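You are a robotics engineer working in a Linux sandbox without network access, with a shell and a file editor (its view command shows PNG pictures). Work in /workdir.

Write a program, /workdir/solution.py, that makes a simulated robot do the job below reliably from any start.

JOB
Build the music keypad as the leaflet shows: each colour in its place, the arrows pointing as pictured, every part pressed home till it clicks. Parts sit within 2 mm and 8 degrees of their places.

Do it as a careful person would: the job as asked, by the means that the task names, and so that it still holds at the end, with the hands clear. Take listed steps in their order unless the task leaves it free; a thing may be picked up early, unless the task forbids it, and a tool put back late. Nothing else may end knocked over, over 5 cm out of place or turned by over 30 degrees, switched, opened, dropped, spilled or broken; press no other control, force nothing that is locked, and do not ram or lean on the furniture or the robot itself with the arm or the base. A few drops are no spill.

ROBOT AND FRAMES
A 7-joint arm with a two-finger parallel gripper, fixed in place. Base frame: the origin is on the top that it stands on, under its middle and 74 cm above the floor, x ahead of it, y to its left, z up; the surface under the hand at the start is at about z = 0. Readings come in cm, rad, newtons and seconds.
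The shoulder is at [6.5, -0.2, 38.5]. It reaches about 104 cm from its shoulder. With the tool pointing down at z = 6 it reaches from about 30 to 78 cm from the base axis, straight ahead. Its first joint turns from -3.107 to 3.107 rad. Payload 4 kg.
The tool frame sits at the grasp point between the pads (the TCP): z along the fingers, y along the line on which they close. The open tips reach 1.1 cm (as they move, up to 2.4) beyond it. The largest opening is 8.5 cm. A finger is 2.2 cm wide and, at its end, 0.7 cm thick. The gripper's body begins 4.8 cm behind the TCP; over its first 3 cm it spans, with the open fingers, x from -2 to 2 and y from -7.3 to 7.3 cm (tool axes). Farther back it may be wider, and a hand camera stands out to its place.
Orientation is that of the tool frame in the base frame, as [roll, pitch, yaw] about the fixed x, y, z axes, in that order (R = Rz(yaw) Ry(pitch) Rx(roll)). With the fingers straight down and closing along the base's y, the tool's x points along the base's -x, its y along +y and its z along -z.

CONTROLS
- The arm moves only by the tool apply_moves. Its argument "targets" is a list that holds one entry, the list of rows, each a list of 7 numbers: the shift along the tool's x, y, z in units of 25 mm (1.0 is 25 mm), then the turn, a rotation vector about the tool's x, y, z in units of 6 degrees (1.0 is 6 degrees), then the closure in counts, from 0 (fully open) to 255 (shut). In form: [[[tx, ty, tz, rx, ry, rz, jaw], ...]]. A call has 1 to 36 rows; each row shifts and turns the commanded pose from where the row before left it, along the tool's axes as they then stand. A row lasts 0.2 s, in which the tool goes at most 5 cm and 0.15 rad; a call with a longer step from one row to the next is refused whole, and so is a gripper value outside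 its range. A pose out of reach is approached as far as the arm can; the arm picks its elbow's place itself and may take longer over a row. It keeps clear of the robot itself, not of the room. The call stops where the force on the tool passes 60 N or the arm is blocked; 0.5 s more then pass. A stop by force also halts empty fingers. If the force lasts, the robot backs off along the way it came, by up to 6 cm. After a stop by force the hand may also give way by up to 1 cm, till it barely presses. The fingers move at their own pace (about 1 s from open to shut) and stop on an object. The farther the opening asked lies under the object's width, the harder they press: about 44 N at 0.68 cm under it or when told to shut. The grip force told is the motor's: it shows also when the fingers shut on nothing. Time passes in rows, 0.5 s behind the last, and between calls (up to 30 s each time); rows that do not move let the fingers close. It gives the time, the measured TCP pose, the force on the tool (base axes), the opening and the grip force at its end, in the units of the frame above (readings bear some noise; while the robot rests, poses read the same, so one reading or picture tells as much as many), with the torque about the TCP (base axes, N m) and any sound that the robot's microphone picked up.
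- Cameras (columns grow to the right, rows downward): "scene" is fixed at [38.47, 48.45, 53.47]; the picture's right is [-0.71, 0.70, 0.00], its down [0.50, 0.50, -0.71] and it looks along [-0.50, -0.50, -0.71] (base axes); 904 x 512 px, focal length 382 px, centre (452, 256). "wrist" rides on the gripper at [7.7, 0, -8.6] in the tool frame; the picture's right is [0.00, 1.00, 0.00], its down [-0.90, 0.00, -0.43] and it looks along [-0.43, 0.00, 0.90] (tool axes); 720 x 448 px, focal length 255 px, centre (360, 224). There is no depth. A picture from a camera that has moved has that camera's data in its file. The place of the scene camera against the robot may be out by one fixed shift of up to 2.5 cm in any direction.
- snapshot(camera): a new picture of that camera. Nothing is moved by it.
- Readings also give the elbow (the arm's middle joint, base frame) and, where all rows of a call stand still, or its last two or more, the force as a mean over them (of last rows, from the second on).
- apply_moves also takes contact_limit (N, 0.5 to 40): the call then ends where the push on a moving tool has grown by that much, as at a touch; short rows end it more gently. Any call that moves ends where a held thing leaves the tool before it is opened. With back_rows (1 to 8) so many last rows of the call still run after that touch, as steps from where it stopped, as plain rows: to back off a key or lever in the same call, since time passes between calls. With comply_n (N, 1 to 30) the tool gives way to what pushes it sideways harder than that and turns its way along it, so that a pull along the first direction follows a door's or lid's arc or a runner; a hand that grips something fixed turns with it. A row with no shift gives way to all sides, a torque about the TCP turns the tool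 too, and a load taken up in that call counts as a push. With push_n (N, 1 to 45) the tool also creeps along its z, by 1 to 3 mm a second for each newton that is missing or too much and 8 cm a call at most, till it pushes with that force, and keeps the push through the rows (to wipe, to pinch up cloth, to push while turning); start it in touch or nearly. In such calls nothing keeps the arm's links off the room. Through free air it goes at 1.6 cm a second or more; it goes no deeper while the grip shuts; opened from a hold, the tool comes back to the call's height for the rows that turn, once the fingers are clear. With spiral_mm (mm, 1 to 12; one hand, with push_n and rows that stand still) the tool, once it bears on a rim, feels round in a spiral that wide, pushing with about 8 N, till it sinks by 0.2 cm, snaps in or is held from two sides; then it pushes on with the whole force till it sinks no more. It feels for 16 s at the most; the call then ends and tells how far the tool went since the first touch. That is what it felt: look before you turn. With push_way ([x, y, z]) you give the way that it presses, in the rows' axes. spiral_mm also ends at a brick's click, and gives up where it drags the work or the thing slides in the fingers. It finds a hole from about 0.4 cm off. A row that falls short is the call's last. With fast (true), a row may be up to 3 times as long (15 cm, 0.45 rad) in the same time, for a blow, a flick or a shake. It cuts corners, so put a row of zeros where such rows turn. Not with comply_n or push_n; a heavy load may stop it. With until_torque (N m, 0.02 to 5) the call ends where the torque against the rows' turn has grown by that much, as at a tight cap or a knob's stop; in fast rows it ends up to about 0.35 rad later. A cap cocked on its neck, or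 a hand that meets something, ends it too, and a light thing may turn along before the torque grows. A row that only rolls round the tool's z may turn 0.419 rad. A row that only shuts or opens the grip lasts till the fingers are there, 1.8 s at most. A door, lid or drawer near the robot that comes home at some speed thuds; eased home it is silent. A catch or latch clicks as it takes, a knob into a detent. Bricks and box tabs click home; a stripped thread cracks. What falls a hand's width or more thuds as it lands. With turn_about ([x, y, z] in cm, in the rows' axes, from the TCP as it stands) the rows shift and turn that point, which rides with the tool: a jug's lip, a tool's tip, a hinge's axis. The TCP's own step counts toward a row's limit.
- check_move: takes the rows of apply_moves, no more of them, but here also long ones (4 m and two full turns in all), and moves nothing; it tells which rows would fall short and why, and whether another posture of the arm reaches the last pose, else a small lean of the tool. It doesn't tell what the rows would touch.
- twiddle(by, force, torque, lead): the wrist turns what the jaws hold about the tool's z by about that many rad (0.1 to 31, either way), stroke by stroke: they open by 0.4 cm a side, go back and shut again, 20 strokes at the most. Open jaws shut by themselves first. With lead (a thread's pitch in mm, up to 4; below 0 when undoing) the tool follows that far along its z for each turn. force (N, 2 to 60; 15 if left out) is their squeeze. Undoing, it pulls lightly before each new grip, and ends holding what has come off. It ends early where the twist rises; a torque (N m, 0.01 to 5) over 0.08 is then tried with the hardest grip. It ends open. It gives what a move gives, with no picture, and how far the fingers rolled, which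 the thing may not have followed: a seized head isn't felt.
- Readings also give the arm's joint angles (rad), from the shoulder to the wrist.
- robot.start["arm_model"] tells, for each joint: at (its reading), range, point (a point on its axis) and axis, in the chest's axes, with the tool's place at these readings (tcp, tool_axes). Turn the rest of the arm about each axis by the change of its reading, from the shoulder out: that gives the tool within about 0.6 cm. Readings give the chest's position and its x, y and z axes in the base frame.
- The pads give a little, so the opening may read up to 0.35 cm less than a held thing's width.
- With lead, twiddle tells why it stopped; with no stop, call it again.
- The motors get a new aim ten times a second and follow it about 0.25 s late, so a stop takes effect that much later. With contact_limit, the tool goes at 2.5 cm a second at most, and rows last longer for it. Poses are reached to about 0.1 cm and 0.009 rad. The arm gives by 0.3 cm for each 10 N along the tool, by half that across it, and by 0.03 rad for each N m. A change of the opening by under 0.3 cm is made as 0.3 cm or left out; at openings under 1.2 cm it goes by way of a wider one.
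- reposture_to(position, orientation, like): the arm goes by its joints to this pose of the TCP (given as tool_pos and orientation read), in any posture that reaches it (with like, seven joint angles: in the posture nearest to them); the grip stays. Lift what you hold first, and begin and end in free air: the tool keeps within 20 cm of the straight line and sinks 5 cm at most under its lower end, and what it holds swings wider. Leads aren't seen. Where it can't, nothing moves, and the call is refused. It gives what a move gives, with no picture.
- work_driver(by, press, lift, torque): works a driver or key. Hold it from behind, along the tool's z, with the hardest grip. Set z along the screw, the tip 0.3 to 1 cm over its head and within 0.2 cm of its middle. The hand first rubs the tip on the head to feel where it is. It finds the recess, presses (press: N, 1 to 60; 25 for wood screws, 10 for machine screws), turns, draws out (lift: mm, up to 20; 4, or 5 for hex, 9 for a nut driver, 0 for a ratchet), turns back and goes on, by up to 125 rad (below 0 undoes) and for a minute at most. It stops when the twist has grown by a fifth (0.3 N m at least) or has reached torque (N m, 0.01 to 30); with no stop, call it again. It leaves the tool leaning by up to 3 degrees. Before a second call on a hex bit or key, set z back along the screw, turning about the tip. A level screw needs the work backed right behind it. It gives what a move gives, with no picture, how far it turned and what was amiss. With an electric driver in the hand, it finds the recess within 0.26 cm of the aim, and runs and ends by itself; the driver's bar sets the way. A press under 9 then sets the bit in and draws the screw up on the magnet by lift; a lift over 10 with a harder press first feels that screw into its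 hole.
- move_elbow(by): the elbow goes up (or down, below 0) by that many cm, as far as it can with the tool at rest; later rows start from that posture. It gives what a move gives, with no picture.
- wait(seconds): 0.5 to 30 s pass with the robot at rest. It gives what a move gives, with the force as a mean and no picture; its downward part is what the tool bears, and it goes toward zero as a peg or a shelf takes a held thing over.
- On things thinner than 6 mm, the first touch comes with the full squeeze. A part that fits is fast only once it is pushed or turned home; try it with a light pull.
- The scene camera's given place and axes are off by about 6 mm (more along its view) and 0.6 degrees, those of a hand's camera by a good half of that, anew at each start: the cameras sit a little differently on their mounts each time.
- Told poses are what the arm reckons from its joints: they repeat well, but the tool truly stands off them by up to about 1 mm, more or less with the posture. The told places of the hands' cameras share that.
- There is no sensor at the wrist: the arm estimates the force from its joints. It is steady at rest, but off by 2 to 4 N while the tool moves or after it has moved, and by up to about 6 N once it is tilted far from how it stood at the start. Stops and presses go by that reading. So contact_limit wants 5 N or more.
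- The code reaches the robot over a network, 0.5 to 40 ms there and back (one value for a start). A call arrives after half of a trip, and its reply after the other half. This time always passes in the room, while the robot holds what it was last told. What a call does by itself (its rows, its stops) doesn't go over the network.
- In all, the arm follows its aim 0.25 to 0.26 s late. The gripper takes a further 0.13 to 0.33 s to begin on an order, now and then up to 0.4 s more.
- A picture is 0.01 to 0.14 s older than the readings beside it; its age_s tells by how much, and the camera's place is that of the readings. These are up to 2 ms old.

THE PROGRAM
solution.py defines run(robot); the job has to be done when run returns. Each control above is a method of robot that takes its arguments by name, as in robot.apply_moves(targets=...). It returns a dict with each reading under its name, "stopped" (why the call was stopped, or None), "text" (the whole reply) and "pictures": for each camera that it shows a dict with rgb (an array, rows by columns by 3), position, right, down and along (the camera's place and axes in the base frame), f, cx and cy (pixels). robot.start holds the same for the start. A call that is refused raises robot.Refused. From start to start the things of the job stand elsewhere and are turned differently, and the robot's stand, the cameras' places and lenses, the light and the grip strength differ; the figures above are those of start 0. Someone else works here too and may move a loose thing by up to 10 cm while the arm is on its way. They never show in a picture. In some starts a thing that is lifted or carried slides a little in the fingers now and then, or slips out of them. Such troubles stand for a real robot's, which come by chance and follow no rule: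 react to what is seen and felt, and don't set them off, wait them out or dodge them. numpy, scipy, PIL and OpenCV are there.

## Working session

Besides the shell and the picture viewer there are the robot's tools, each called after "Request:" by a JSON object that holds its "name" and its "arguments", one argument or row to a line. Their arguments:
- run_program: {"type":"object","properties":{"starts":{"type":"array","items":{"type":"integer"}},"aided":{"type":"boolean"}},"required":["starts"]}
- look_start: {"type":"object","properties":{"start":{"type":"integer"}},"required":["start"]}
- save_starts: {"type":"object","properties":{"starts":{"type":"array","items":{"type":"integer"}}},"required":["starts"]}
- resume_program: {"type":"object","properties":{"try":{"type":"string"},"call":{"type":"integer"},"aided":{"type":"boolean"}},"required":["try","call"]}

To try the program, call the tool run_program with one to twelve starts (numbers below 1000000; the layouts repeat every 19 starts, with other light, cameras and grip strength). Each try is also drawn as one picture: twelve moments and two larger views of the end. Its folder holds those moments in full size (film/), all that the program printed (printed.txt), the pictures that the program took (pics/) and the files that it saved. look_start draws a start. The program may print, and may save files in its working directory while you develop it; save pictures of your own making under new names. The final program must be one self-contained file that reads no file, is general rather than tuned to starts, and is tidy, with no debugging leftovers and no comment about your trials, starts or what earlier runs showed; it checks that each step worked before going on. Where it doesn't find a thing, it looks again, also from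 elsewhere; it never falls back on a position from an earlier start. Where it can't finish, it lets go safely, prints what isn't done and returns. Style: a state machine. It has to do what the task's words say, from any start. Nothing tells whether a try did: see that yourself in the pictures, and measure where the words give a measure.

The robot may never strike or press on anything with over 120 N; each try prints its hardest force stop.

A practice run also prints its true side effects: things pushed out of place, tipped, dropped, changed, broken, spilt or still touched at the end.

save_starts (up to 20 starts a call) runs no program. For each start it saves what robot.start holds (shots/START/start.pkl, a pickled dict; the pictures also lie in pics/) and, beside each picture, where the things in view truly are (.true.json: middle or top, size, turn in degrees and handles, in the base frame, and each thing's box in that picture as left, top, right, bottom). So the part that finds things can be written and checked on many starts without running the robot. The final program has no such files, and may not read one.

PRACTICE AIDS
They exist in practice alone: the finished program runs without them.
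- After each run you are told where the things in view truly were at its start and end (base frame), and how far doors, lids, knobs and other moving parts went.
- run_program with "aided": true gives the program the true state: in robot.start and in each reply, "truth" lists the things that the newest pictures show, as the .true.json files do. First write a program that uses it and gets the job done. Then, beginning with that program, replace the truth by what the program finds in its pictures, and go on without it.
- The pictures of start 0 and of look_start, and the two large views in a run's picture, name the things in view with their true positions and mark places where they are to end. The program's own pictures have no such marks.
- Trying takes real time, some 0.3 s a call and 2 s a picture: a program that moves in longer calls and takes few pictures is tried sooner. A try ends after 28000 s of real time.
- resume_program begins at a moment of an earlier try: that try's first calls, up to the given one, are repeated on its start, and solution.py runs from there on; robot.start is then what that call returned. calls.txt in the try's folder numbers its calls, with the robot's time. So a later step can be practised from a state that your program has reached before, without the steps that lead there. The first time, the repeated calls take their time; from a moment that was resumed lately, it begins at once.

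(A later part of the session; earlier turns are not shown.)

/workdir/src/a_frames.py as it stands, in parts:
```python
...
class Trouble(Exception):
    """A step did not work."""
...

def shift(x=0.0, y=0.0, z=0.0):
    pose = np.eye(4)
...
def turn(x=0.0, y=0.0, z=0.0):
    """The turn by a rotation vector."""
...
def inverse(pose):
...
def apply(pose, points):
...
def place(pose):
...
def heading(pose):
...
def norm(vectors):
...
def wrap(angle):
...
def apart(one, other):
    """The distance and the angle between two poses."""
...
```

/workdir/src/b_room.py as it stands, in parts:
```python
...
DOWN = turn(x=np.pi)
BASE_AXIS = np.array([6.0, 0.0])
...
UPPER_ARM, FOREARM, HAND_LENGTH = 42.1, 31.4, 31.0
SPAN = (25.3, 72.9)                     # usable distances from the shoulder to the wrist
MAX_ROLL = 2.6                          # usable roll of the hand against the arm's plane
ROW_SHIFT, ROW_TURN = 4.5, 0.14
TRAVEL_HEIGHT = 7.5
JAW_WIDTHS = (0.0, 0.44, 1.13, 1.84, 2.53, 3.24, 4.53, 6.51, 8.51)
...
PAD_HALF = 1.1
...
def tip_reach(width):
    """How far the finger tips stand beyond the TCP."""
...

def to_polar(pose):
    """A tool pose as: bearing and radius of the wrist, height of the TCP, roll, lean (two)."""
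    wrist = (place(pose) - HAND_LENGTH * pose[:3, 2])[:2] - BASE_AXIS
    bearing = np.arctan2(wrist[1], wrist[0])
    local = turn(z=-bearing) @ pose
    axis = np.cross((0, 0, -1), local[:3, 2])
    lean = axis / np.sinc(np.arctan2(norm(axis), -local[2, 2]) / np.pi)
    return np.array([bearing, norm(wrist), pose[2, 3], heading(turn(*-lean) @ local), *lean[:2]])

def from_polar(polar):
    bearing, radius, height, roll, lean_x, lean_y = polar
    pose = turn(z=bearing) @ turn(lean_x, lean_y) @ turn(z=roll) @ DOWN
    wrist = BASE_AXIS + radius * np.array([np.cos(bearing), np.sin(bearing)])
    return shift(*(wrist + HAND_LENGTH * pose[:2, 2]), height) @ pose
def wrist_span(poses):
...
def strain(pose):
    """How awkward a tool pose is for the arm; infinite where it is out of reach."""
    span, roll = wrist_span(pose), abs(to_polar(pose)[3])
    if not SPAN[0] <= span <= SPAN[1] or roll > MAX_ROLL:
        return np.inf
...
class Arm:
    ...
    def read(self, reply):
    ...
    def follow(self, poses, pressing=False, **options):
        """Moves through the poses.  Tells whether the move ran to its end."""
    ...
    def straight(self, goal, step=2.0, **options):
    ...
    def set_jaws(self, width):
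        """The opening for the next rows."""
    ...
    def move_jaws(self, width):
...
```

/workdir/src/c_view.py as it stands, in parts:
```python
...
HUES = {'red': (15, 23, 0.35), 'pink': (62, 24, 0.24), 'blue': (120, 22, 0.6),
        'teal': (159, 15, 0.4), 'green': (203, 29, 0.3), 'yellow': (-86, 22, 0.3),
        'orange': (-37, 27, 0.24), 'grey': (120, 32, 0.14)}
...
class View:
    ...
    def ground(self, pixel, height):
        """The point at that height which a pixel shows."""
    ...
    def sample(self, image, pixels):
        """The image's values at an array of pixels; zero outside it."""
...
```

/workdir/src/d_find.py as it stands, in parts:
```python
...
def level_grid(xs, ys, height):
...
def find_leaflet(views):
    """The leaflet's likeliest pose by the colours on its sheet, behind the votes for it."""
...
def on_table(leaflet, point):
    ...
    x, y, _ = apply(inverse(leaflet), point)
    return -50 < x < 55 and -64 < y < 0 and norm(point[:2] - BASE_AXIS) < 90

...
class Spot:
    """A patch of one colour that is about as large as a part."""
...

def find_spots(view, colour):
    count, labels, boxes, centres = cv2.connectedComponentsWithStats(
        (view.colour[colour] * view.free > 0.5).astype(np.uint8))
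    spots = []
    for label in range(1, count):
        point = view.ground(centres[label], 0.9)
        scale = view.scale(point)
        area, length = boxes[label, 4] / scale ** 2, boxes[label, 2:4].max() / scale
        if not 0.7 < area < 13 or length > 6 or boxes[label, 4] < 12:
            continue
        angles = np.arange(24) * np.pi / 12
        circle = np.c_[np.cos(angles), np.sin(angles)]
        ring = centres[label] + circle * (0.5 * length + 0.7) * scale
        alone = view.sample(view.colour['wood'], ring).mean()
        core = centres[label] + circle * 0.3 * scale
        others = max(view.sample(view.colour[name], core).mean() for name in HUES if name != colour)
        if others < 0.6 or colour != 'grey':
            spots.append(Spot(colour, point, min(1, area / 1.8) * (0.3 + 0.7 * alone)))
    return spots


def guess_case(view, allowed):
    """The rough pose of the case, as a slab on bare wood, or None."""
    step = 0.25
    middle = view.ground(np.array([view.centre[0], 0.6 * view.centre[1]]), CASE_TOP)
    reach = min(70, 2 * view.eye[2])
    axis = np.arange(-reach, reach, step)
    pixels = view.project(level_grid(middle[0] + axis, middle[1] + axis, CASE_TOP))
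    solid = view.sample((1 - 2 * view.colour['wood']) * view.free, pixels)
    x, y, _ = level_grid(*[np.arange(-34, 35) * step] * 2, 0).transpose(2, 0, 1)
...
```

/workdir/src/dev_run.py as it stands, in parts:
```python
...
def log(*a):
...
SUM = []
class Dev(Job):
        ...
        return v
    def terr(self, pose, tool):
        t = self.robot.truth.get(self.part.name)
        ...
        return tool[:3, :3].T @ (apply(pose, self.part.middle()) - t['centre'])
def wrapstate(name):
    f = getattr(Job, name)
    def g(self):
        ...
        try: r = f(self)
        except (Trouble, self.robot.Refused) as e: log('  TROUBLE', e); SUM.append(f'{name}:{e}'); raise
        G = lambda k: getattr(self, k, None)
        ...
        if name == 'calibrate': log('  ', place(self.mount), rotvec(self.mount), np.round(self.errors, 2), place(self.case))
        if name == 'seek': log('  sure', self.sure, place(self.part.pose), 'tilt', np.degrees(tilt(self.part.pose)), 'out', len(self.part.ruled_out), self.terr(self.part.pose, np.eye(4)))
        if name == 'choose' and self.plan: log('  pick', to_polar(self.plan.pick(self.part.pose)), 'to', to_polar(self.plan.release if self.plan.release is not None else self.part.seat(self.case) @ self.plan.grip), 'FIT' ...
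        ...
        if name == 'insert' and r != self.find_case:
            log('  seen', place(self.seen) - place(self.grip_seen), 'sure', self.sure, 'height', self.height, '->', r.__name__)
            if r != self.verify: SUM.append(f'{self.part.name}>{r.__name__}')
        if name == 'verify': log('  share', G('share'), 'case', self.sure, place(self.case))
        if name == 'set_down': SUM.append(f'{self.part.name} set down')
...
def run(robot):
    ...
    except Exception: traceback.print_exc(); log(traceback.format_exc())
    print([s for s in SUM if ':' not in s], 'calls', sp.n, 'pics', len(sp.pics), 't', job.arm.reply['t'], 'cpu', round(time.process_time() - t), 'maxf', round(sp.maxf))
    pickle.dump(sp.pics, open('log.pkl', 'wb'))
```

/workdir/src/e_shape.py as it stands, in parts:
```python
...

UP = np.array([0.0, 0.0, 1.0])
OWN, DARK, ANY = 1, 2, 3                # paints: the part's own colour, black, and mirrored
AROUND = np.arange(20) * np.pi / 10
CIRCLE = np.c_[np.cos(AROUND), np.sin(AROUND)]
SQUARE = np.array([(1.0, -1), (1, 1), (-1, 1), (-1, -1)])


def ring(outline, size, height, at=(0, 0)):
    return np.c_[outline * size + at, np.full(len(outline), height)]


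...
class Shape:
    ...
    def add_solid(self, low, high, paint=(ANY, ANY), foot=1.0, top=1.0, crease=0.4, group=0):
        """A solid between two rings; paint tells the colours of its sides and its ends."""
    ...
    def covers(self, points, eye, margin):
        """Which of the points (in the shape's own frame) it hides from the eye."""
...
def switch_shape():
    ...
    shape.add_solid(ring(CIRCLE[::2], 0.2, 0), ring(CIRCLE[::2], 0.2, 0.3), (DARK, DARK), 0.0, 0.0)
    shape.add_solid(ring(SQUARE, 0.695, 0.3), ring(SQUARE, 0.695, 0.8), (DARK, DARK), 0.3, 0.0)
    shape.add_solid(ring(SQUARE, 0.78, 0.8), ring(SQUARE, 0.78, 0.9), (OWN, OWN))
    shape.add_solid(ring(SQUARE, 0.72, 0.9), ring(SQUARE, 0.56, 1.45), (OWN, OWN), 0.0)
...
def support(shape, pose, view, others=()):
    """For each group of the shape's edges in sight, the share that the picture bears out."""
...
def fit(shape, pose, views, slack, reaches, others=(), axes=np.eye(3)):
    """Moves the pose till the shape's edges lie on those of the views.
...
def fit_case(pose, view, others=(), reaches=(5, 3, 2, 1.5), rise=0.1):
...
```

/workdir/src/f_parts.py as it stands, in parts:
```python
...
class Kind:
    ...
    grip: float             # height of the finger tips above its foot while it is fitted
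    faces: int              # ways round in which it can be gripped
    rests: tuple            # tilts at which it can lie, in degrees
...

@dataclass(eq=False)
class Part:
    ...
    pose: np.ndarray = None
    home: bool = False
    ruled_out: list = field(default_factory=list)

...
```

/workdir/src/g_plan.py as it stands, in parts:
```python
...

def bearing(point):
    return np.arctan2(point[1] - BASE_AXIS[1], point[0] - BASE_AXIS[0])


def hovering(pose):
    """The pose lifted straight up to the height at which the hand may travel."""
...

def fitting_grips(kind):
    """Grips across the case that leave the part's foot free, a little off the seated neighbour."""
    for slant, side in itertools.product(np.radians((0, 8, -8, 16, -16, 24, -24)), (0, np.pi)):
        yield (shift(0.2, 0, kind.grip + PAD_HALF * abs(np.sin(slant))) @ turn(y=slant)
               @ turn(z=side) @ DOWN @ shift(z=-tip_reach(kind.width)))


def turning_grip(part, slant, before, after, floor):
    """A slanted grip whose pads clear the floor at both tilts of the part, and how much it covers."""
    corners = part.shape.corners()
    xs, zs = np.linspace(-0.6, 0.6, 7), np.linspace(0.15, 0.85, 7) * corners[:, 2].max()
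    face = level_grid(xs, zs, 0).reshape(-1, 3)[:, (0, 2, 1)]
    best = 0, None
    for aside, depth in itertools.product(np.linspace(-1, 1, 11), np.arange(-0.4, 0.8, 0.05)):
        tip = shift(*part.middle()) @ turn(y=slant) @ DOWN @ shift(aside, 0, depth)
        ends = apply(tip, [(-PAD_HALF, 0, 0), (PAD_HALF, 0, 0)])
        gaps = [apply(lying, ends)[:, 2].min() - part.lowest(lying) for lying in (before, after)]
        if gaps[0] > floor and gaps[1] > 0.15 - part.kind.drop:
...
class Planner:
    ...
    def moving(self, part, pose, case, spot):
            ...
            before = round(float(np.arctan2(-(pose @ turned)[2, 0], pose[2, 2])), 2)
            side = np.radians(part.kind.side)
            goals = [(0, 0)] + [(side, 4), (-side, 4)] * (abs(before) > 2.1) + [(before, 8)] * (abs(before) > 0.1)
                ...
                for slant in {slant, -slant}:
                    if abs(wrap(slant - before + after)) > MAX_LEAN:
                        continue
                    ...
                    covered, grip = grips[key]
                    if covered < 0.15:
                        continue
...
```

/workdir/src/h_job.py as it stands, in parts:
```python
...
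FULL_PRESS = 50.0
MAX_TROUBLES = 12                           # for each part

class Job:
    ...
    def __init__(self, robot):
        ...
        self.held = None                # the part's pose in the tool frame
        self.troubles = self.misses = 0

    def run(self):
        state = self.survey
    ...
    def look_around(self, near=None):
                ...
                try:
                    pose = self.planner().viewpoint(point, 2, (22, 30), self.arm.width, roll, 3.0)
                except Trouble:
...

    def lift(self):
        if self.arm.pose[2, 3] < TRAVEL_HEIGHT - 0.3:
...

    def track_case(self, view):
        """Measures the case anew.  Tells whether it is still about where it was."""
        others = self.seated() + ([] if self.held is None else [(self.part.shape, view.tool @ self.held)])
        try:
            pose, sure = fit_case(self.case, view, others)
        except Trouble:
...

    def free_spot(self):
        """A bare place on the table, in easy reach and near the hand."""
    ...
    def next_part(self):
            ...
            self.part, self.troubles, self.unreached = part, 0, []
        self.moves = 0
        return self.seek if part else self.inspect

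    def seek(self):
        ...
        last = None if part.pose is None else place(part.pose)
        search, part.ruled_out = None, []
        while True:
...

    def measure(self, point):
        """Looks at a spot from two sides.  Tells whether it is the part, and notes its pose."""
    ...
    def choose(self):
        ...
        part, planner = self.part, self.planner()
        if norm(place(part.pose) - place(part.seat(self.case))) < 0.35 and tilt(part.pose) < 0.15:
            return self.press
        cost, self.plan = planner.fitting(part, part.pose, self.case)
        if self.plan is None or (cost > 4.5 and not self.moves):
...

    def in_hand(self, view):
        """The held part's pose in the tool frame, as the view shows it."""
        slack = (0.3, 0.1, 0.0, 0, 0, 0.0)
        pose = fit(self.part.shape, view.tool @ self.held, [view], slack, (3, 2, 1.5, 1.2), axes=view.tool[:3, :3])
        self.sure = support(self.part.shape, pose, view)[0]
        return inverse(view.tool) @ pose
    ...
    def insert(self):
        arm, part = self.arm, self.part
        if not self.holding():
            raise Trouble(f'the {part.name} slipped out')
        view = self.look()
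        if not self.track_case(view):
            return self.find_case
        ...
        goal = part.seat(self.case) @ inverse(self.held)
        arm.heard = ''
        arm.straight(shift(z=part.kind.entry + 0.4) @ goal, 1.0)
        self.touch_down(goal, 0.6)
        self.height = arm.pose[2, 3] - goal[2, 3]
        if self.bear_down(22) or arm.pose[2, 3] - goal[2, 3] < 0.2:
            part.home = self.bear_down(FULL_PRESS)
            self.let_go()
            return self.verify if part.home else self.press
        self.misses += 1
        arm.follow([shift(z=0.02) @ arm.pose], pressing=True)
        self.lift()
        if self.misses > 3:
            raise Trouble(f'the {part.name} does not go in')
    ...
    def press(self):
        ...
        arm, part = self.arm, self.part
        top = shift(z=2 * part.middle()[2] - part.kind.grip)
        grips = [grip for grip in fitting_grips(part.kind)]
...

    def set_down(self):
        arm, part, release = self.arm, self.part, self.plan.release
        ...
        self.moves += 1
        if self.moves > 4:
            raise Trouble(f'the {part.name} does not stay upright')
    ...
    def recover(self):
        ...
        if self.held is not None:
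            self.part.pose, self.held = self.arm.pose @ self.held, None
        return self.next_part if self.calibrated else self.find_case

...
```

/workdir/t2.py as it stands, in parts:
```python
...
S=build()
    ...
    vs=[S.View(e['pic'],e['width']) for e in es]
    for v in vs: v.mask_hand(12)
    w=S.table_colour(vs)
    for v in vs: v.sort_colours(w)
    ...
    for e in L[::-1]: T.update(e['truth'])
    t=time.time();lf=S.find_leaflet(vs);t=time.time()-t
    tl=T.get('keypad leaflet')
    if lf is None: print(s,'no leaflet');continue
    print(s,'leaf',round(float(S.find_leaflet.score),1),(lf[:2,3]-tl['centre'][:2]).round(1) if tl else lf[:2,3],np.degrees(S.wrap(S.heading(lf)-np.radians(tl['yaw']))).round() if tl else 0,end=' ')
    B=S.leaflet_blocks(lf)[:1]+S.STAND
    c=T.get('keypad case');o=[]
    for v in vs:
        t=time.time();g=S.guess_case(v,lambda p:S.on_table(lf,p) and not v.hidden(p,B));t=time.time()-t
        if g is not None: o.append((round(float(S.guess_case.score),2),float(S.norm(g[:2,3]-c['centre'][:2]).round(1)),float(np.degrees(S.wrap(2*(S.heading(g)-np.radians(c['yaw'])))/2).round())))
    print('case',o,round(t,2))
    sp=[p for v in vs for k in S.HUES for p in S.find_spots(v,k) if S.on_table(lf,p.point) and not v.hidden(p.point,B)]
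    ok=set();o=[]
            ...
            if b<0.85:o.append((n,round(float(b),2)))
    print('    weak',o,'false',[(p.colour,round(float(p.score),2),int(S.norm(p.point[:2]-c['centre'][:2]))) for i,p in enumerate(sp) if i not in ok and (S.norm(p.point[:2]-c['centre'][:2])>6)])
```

View /workdir/v/a.png

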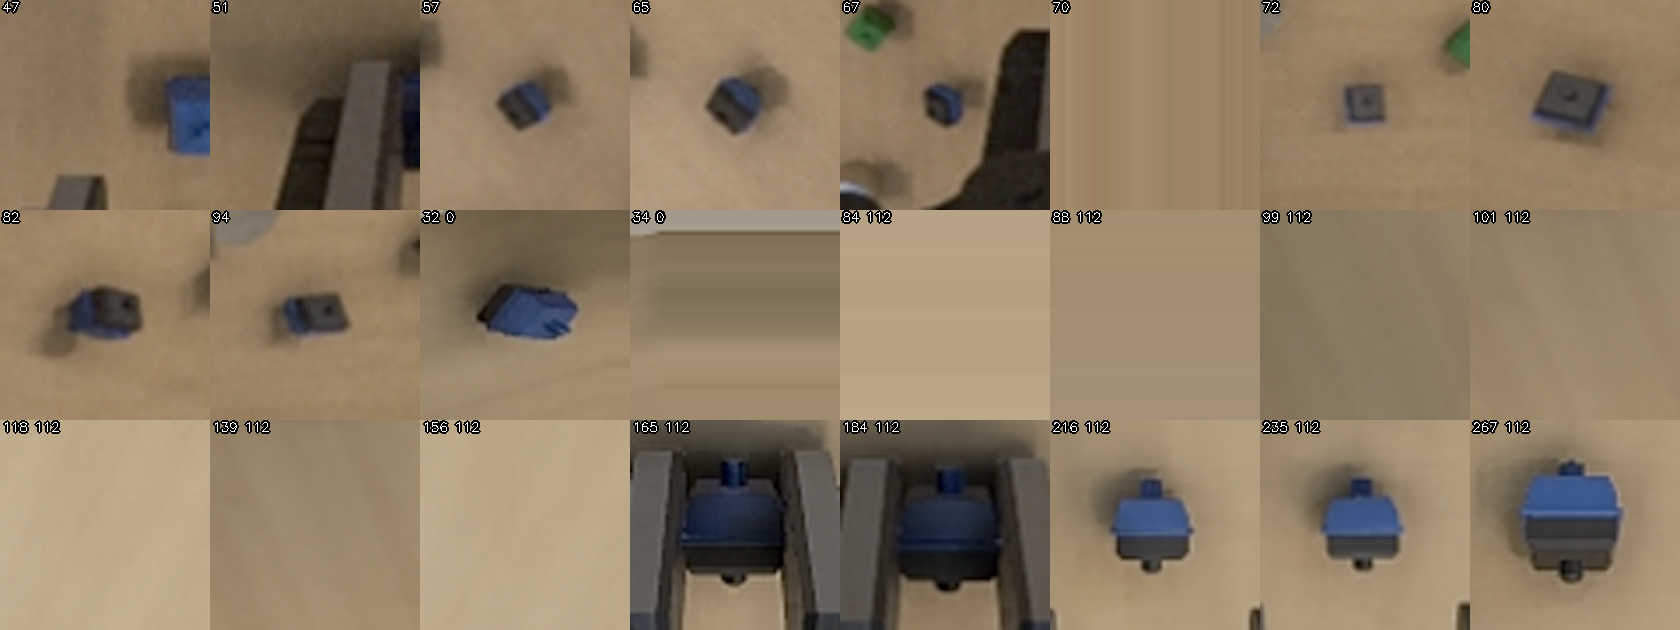

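```bash
cd /workdir; python3 - <<'E'
def sub(f,a,b,cnt=1):
    s=open(f).read(); assert a in s,(f,a); open(f,'w').write(s.replace(a,b))
def between(f,a,b,new):
    s=open(f).read();i=s.index(a);j=s.index(b,i);open(f,'w').write(s[:i]+new+s[j:])
between('src/d_find.py','def find_spots','def guess_case','''def find_spots(view, colour):
    """The patches of one colour; one that lies alone counts with all that is not wood around it."""
    def patches(likeness):
        return cv2.connectedComponentsWithStats((likeness * view.free > 0.5).astype(np.uint8))[1:]

    labels, boxes, centres = patches(view.colour[colour])
    things, thing_boxes, thing_centres = patches(np.maximum(1 - view.colour['wood'], view.colour[colour]))
    spots, taken = [], set()
    for label in np.flatnonzero(boxes[1:, 4] >= 8) + 1:
        box, centre = boxes[label], centres[label]
        scale = view.scale(view.ground(centre, 0.9))
        rows, columns = np.nonzero(labels[box[1]:box[1] + box[3], box[0]:box[0] + box[2]] == label)
        thing = things[box[1] + rows[0], box[0] + columns[0]]
        if thing_boxes[thing, 4] < 8 * scale ** 2 and thing not in taken:
            taken.add(thing)
            inside = things == thing
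            areas = {name: view.colour[name][inside].sum() / scale ** 2 for name in HUES}
            areas['grey'] *= 0.2
            if areas[colour] < max(0.12, 0.6 * max(areas.values())):
                continue
            box, centre = thing_boxes[thing], thing_centres[thing]
        area, length = box[4] / scale ** 2, box[2:4].max() / scale
        if 0.7 < area < 13 and length < 6 and (thing not in taken or box is not boxes[label]):
            alone = view.sample(view.colour['wood'], centre + CIRCLE * (0.5 * length + 0.7) * scale).mean()
            spots.append(Spot(colour, view.ground(centre, 0.9), min(1, area / 1.8) * (0.3 + 0.7 * alone)))
    return spots


''')
sub('src/d_find.py',"""        if thing_boxes[thing, 4] < 8 * scale ** 2 and thing not in taken:
""","""        if thing in taken:
            continue
        if thing_boxes[thing, 4] < 8 * scale ** 2:
""")
sub('src/d_find.py'," and (thing not in taken or box is not boxes[label])","")
sub('src/d_find.py',"return -50 < x < 55 and -64 < y < 0 and norm(point[:2] - BASE_AXIS) < 90","return -45 < x < 52 and -64 < y < 0 and norm(point[:2] - BASE_AXIS) < 90 and abs(bearing(point)) < 2.2")
between('src/g_plan.py','def bearing','def hovering','')
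sub('src/b_room.py',"def to_polar(pose):",'''def bearing(point):
    return np.arctan2(point[1] - BASE_AXIS[1], point[0] - BASE_AXIS[0])


def to_polar(pose):''')
between('src/b_room.py',"    wrist = (place(pose) - HAND_LENGTH * pose[:3, 2])[:2] - BASE_AXIS","    axis = np.cross","""    wrist = place(pose) - HAND_LENGTH * pose[:3, 2]
    local = turn(z=-bearing(wrist)) @ pose
""")
sub('src/b_room.py',"""    lean = axis / np.sinc(np.arctan2(norm(axis), -local[2, 2]) / np.pi)
    return np.array([bearing, norm(wrist), pose[2, 3], heading(turn(*-lean) @ local), *lean[:2]])""","""    slant = axis / np.sinc(np.arctan2(norm(axis), -local[2, 2]) / np.pi)
    return np.array([bearing(wrist), norm(wrist[:2] - BASE_AXIS), pose[2, 3],
                     heading(turn(*-slant) @ local), *slant[:2]])""")
sub('src/b_room.py',"""    bearing, radius, height, roll, lean_x, lean_y = polar
    pose = turn(z=bearing) @ turn(lean_x, lean_y) @ turn(z=roll) @ DOWN
    wrist = BASE_AXIS + radius * np.array([np.cos(bearing), np.sin(bearing)])""","""    toward, radius, height, roll, lean_x, lean_y = polar
    pose = turn(z=toward) @ turn(lean_x, lean_y) @ turn(z=roll) @ DOWN
    wrist = BASE_AXIS + radius * np.array([np.cos(toward), np.sin(toward)])""")
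sub('src/b_room.py',"""    span, roll = wrist_span(pose), abs(to_polar(pose)[3])
    if not SPAN[0] <= span <= SPAN[1] or roll > MAX_ROLL:""","""    span, (toward, roll) = wrist_span(pose), abs(to_polar(pose)[[0, 3]])
    if not SPAN[0] <= span <= SPAN[1] or roll > MAX_ROLL or toward > MAX_BEARING:""")
sub('src/b_room.py',"ROW_SHIFT, ROW_TURN = 4.5, 0.14\n","MAX_BEARING = 2.2\nROW_TURN = 0.14\n")
sub('src/d_find.py',"abs(bearing(point)) < 2.2","abs(bearing(point)) < MAX_BEARING")
s=open('src/e_shape.py').read()
blk=s[s.index("AROUND = "):s.index("\n\ndef ring")]
s=s.replace(blk,'').replace("UP = np.array([0.0, 0.0, 1.0])\n","");open('src/e_shape.py','w').write(s)
sub('src/a_frames.py',"def shift(x=0.0","""UP = np.array([0.0, 0.0, 1.0])
CIRCLE = np.array([(np.cos(angle), np.sin(angle)) for angle in np.arange(20) * np.pi / 10])
SQUARE = np.array([(1.0, -1), (1, 1), (-1, 1), (-1, -1)])


def shift(x=0.0""")
sub('src/e_shape.py',"""    shape.add_solid(ring(SQUARE, 0.695, 0.3), ring(SQUARE, 0.695, 0.8), (DARK, DARK), 0.3, 0.0)
""","""    shape.add_solid(ring(SQUARE, 0.62, 0.3), ring(SQUARE, 0.695, 0.45), (DARK, DARK), 0.3, 0.0)
    shape.add_solid(ring(SQUARE, 0.695, 0.45), ring(SQUARE, 0.695, 0.8), (DARK, DARK), 0.0, 0.0)
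""")
between('src/f_parts.py',"    faces: int ","@dataclass(eq=False)",'''    band: tuple             # where the pads hold well: half its length, from and to which height
    faces: int              # ways round in which it can be gripped
    rests: tuple            # tilts at which it can lie, in degrees
    landings: tuple         # tilts at which it may be let go
    drop: float             # how far above the table it may be let go


SWITCH = Kind(0.9, 0.8, 1.56, 0.7, (0.7, 0.82, 0.88), 4, (0, 34, 77, 112, 138, 180), (0, 34, 77), 0.0)
CAP = Kind(2.37, 0.35, 1.8, 0.25, (0.7, 0.1, 0.7), 4, (0, 101, 180), (0, 25, 101), 0.25)
KNOB = Kind(1.7, 1.1, 2.2, 0.5, (0.1, 0.3, 1.5), 24, (0, 90, 180), (0, 20, 90), 0.25)


''')
sub('src/f_parts.py',"    home: bool = False\n","    clicked: bool = False\n    home: bool = False\n")
between('src/g_plan.py',"def fitting_grips","    best = 0, None",'''def fitting_grips(kind):
    """Grips across the case that leave the part's foot free, a little off the seated neighbour."""
    for slant, side in itertools.product(np.radians((0, 8, -8, 16, -16, 24, -24)), (0, np.pi)):
        corner = np.sign(slant) * PAD_HALF
        low = shift(corner * np.exp(-abs(slant) / 0.3), 0, kind.grip - 0.08) if slant else shift(0.2, 0, kind.grip)
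        yield low @ turn(y=slant) @ shift(-corner) @ turn(z=side) @ DOWN @ shift(z=-tip_reach(kind.width))


def turning_grip(part, slant, before, after, floor):
    """A slanted grip whose pads clear the floor at both tilts of the part, and how much it covers."""
    half, low, high = part.kind.band
    face = level_grid(np.linspace(-half, half, 9), np.linspace(low, high, 5), 0).reshape(-1, 3)[:, (0, 2, 1)]
    bottoms = part.lowest(before), part.lowest(after)
''')
sub('src/g_plan.py',"gaps = [apply(lying, ends)[:, 2].min() - part.lowest(lying) for lying in (before, after)]","gaps = np.subtract([apply(lying, ends)[:, 2].min() for lying in (before, after)], bottoms)")
sub('src/g_plan.py',"np.arange(-0.4, 0.8, 0.05)","np.arange(-0.3, 0.8, 0.05)")
between('src/g_plan.py',"            side = np.radians(part.kind.side)","                    if abs(wrap(slant","""            goals = [(sign * after, 4 * after) for after in np.radians(part.kind.landings)
                     for sign in (1, -1) if after < max(0.1, abs(before) - 0.3)]
            goals += [(before, 4 * abs(before) + 3)] * (abs(before) > 0.1)
            for (after, steps), slant in itertools.product(set(goals), np.radians((0, 15, 30, 38, 45, 52))):
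                for slant in {slant, -slant}:
""")
sub('src/g_plan.py',"if covered < 0.15:","if covered < 0.3:")
H='src/h_job.py'
sub(H,"""        self.moves = 0
        return self.seek""","""            self.moves = self.presses = 0
        return self.seek""")
between(H,"        search, part.ruled_out = None, []","    def measure",'''        search = self.look_around(last)
        while True:
            spots = [spot for spot in self.spots if spot.colour == part.colour
                     and all(norm(spot.point - point) > 1.5 for point in part.ruled_out)]
            spot = max(spots, key=lambda spot: spot.score - 0.3 * self.on_case(spot.point), default=None)
            if spot is not None and spot.score > (0.6 if self.troubles < 2 else 0):
                part.ruled_out.append(spot.point)
                if self.measure(spot.point):
                    part.ruled_out.pop()
                    return self.choose
                if last is None:
                    last, search = spot.point, self.look_around(spot.point)
            elif next(search, None) is None:
                part.ruled_out = []
                raise Trouble(f'the {part.name} is not in sight')

''')
sub(H,"""        if norm(place(part.pose) - place(part.seat(self.case))) < 0.35 and tilt(part.pose) < 0.15:
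            return self.press
""","""        if self.in_seat(part, part.pose) and (part.clicked or self.presses < 2):
            part.home = part.clicked
            return self.next_part if part.home else self.press
""")
sub(H,"""    def free_spot(self):""",'''    def in_seat(self, part, pose):
        error = inverse(part.seat(self.case)) @ pose
        twist = wrap(heading(error) * part.turns) / part.turns
        return norm(place(error)[:2]) < 0.2 and abs(error[2, 3]) < 0.35 and max(tilt(error), abs(twist)) < 0.15

    def free_spot(self):''')
sub(H,"""        self.misses = 0
        self.lift()
        return self.carry""","""        self.misses = self.presses = 0
        arm.heard = ''
        self.lift()
        self.check_hold()
        return self.carry""")
sub(H,"""    def lift(self):""",'''    def check_hold(self):
        if not self.holding():
            raise Trouble(f'the {self.part.name} slipped out')

    def lift(self):''')
sub(H,"""        if not self.holding():
            raise Trouble(f'the {part.name} slipped out')
""","        self.check_hold()\n")
between(H,"        arm.heard = ''\n        arm.straight(shift(z=part.kind.entry","        self.misses += 1","""        arm.straight(shift(z=part.kind.entry + 0.4) @ goal, 1.0)
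        self.touch_down(goal, 0.6)
        self.height = arm.pose[2, 3] - goal[2, 3]
        self.check_hold()
        self.bear_down(14 if part.kind is SWITCH else 24)
        self.height2 = arm.pose[2, 3] - goal[2, 3]
        if self.clicked() or arm.pose[2, 3] - goal[2, 3] < 0.3:
            part.pose = part.seat(self.case)
            self.let_go()
            return self.verify
""")
between(H,"        top = shift(z=2 * part.middle()","    def set_down",'''        top = part.seat(self.case) @ shift(z=2 * part.middle()[2] - part.kind.grip)
        planner = self.planner()
        goal = min((top @ grip for grip in fitting_grips(part.kind)),
                   key=lambda pose: planner.effort(pose, hovering(pose)) + 6 * lean(pose) + 0.3 * apart(pose, arm.aim)[1])
        arm.set_jaws(0)
        self.go(hovering(goal))
        arm.move_jaws(0)
        self.presses += 1
        arm.straight(shift(z=0.6) @ goal, 1.0)
        self.touch_down(goal, 0.8)
        self.bear_down(FULL_PRESS)
        self.height2 = arm.pose[2, 3] - goal[2, 3]
        arm.follow([shift(z=0.02) @ arm.pose] * 2, pressing=True)
        self.lift()
        return self.verify

    def verify(self):
        """Checks in a picture that the part is in its seat, the right way round."""
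        part = self.part
        part.clicked = self.clicked()
        self.arm.move_jaws(3.0)
        view = self.look()
        self.spots.append(Spot(part.colour, apply(part.pose, part.middle()), 1.0))
        if not self.track_case(view, [(part.shape, part.seat(self.case))]):
            return self.find_case
        pose = fit(part.shape, part.seat(self.case), [view], (0.2, 0.2, 0.08, 0, 0, 0.05), (3, 2, 1.5), self.seated())
        shares = [support(part.shape, pose, view, self.seated())[0], self.shows_home(view, part, self.case)]
        if part.shape.marks:
            shares.append(icon_match(part.shape, pose, [view]))
        self.share = np.round(shares, 2), place(inverse(part.seat(self.case)) @ pose)
        if min(shares) < 0.4 or not self.in_seat(part, pose):
            raise Trouble(f'the {part.name} is not seen in its seat')
        part.home = part.clicked
        if not part.home and self.presses >= 2:
            raise Trouble(f'the {part.name} does not click')
        return self.next_part if part.home else self.press

''')
sub(H,"""    def track_case(self, view):""","""    def track_case(self, view, nearer):""")
sub(H,"""        others = self.seated() + ([] if self.held is None else [(self.part.shape, view.tool @ self.held)])
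        try:
            pose, sure = fit_case(self.case, view, others)""","""        try:
            pose, sure = fit_case(self.case, view, self.seated() + nearer)""")
sub(H,"if not self.track_case(view):","if not self.track_case(view, [(part.shape, view.tool @ self.held)]):")
sub(H,"""            self.part.pose, self.held = self.arm.pose @ self.held, None
""","""            self.part.pose, self.part.ruled_out, self.held = self.arm.pose @ self.held, [], None
            self.spots = [spot for spot in self.spots if spot.colour != self.part.colour]
""")
sub(H,"if self.moves > 4:","if self.moves > 5:")
sub(H,"pose = self.planner().viewpoint(point, 2, (22, 30), self.arm.width, roll, 3.0)","pose = self.planner().viewpoint(point, 3, (17 + 2 * (self.troubles % 4), 30), 3.2, roll, 3.0)")
sub(H,"MAX_TROUBLES = 12 ","MAX_TROUBLES = 10 ")
D='src/dev_run.py'
sub(D,"'height', self.height, '->'","'height', self.height, self.height2, 'w', self.arm.width, '->'")
sub(D,"        if name == 'verify'","        if name == 'press': log('  height', self.height2)\n        if name == 'verify'")
sub(D,"log('  TROUBLE', e);","log('  TROUBLE', e, getattr(self, 'sure', ''), getattr(self, 'share', '') if name == 'verify' else '', self.part and sp_t(self));")
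sub(D,"def wrapstate","def sp_t(self):\n    t = self.robot.truth.get(self.part.name); return t and (t['centre'], t['tilt'])\ndef wrapstate")
sub(D,"self.terr(self.part.pose, np.eye(4)))","self.terr(self.part.pose, np.eye(4)), sp_t(self))")
sub(D,"log('  seen', place(self.seen)","log('  ', self.tr, 'seen', place(self.seen)")
sub(D,"    def terr(","""    def in_hand(self, view):
        r = Job.in_hand(self, view); t = self.robot.truth.get(self.part.name)
        self.tr = t and (self.terr(view.tool @ self.held, view.tool).round(2), t['tilt'], self.arm.width)
        return r
    def terr(""")
sub(D,"print([s for s in SUM if ':' not in s],","import collections; print(dict(collections.Counter(s for s in SUM if ':' not in s)),")
E
./mk.sh src/dev_run.py; sed -i 's/v.hidden(p,B)/S.hidden(p,v.eye,B)/; s/v.hidden(p.point,B)/S.hidden(p.point,v.eye,B)/' t2.py; python3 - <<'E'
s=open('/workdir/t2.py').read()
s=s.replace("lf=S.find_leaflet(vs);","sc,lf=S.find_leaflet(vs);")
i=s.index("    print(s,'leaf'");j=s.index("    B=S.leaflet");s=s[:i]+s[j:]
i=s.index("    for v in vs:\n        t=time");j=s.index("    sp=[");s=s[:i]+s[j:]
s=s.replace("print('    weak'","print(s,'weak'")
open('/workdir/t2.py','w').write(s)
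E
python3 t2.py
```

```text
0 weak [] false [('grey', 0.72, 53)]
1 weak [] false []
2 weak [] false []
3 weak [] false [('grey', 0.74, 15)]
4 weak [] false []
5 weak [] false [('grey', 1.0, 7)]
6 weak [] false []
7 weak [] false []
8 weak [] false []
9 weak [] false []
10 weak [] false [('grey', 0.74, 48)]
11 weak [] false []
12 weak [] false [('grey', 0.3, 6)]
13 weak [('orange key cap', 0.0)] false [('orange', 0.93, 24)]
14 weak [] false [('grey', 0.75, 28)]
15 weak [] false [('orange', 0.48, 37), ('grey', 0.7, 47)]
16 weak [] false []
17 weak [] false [('grey', 0.67, 17)]
18 weak [] false [('grey', 0.69, 60)]
28 weak [] false []
```

Request:
{"name": "run_program", "arguments": {
  "starts": [0,3,12],
  "aided": true
}}

```text
start 0: the program ran to its end; ended at 435 s after 301 calls; force stops 0; side effects: none; picture: runs/018_start0/film.png
truly, at the start (base frame, cm): keypad case middle [36.1, 1.8, 1.4], turned -93.0 degrees; blue key switch middle [8.8, 29.7, 0.9], turned -116.0 degrees; teal key cap middle [43.0, 20.4, 0.5], turned 178.0 degrees; red key switch middle [25.1, 14.5, 0.9], turned -75.0 degrees; white key cap middle [41.3, 12.2, 0.5], turned -37.0 degrees; yellow key switch middle [26.6, 10.6, 0.9], turned 38.0 degrees; pink key cap middle [26.4, 27.6, 0.5], turned -165.0 degrees; green key switch middle [33.7, 22.0, 0.9], turned 27.0 degrees; orange key cap middle [21.1, 25.1, 0.5], turned 149.0 degrees; volume knob middle [12.5, 23.1, 0.8], turned -35.0 degrees; keypad leaflet middle [17.1, 49.2, 13.3], turned -1.0 degrees; switch holder middle [4.3, 18.1, 0.4], turned 5.0 degrees
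truly, at the end (base frame, cm): keypad case middle [36.1, 1.9, 1.4], turned -93.0 degrees; teal key cap middle [36.3, 6.0, 2.9], turned -93.0 degrees; white key cap middle [36.2, 4.1, 2.9], turned -93.0 degrees; pink key cap middle [36.1, 2.2, 2.9], turned 87.0 degrees; orange key cap middle [36.1, 0.3, 2.9], turned -92.0 degrees; volume knob middle [35.9, -2.5, 2.5], turned 165.0 degrees; switch holder middle [4.3, 18.1, 0.4], turned 5.0 degrees
insert: the green switch slipped out
seek: the green switch is not in sight
seek: no place to look from
The keypad is built.
{'green switch>insert': 1} calls 301 pics 88 t 435.3 cpu 39 maxf 26

start 3: the program ran to its end; ended at 490 s after 342 calls; force stops 0; side effects: none; picture: runs/018_start3/film.png
truly, at the start (base frame, cm): keypad case middle [26.6, 29.5, 1.4], turned -117.0 degrees; blue key switch middle [3.0, 24.2, 0.9], turned -142.0 degrees; teal key cap middle [37.1, 5.2, 0.5], turned 96.0 degrees; red key switch middle [30.9, 19.1, 0.9], turned 39.0 degrees; white key cap middle [23.6, 16.9, 0.5], turned 118.0 degrees; yellow key switch middle [29.5, 9.3, 0.9], turned 58.0 degrees; pink key cap middle [58.7, 10.0, 0.5], turned -36.0 degrees; green key switch middle [22.3, 9.0, 0.9], turned 79.0 degrees; orange key cap middle [33.2, -3.8, 0.5], turned 172.0 degrees; volume knob middle [31.1, 14.0, 0.8], turned 57.0 degrees; keypad leaflet middle [33.1, 47.7, 13.3], turned -6.0 degrees; switch holder middle [12.2, 17.5, 0.4], turned -6.0 degrees
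truly, at the end (base frame, cm): keypad case middle [26.7, 29.5, 1.4], turned -117.0 degrees; blue key switch middle [28.5, 33.2, 1.8], turned 153.0 degrees; teal key cap middle [30.9, 30.1, 0.8], turned -15.0 degrees; red key switch middle [27.7, 31.5, 1.8], turned 63.0 degrees; white key cap middle [23.6, 16.9, 0.5], turned 118.0 degrees; yellow key switch middle [26.8, 29.8, 1.8], turned 63.0 degrees; green key switch middle [25.9, 28.1, 1.8], turned 153.0 degrees; orange key cap middle [33.2, -3.8, 0.5], turned 172.0 degrees; volume knob middle [31.1, 14.0, 0.8], turned 57.0 degrees; keypad leaflet middle [33.1, 47.7, 13.3], turned -6.0 degrees; switch holder middle [12.2, 17.5, 0.4], turned -6.0 degrees
carry: the arm did not get there
set_down: the arm did not get there
carry: the arm did not get there
choose: no way to take the teal cap
choose: no way to take the teal cap
choose: no way to take the teal cap
choose: no way to take the teal cap
choose: no way to take the teal cap
choose: no way to take the teal cap
choose: no way to take the teal cap
choose: no way to take the teal cap
Not fitted: teal cap, white cap, pink cap, orange cap, knob
{'blue switch set down': 1, 'teal cap set down': 5} calls 342 pics 96 t 490.1 cpu 68 maxf 31

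start 12: the program ran to its end; ended at 435 s after 331 calls; force stops 0; side effects: none; picture: runs/018_start12/film.png
truly, at the start (base frame, cm): keypad case middle [33.8, 24.9, 1.4], turned 57.0 degrees; blue key switch middle [29.5, 12.7, 0.9], turned 179.0 degrees; teal key cap middle [52.4, 7.3, 0.5], turned 128.0 degrees; red key switch middle [19.7, -3.6, 0.9], turned 67.0 degrees; white key cap middle [44.6, -3.2, 0.5], turned 71.0 degrees; yellow key switch middle [27.5, 6.6, 0.9], turned -82.0 degrees; pink key cap middle [51.5, 23.0, 0.5], turned 108.0 degrees; green key switch middle [25.7, 12.5, 0.9], turned 133.0 degrees; orange key cap middle [46.4, 6.3, 0.5], turned -2.0 degrees; volume knob middle [33.8, 9.8, 0.8], turned -150.0 degrees
truly, at the end (base frame, cm): keypad case middle [33.8, 24.9, 1.4], turned 57.0 degrees; teal key cap middle [31.6, 21.5, 2.9], turned 57.0 degrees; white key cap middle [32.6, 23.1, 2.9], turned 58.0 degrees; pink key cap middle [33.6, 24.7, 2.9], turned 148.0 degrees; orange key cap middle [34.7, 26.3, 2.9], turned 57.0 degrees; volume knob middle [36.2, 28.6, 2.5], turned -108.0 degrees; keypad leaflet middle [34.4, 43.9, 13.3], turned -5.0 degrees; switch holder middle [13.9, 14.4, 0.4], turned -6.0 degrees
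The keypad is built.
{'red switch set down': 1, 'yellow switch set down': 2} calls 331 pics 88 t 435.0 cpu 52 maxf 25
```

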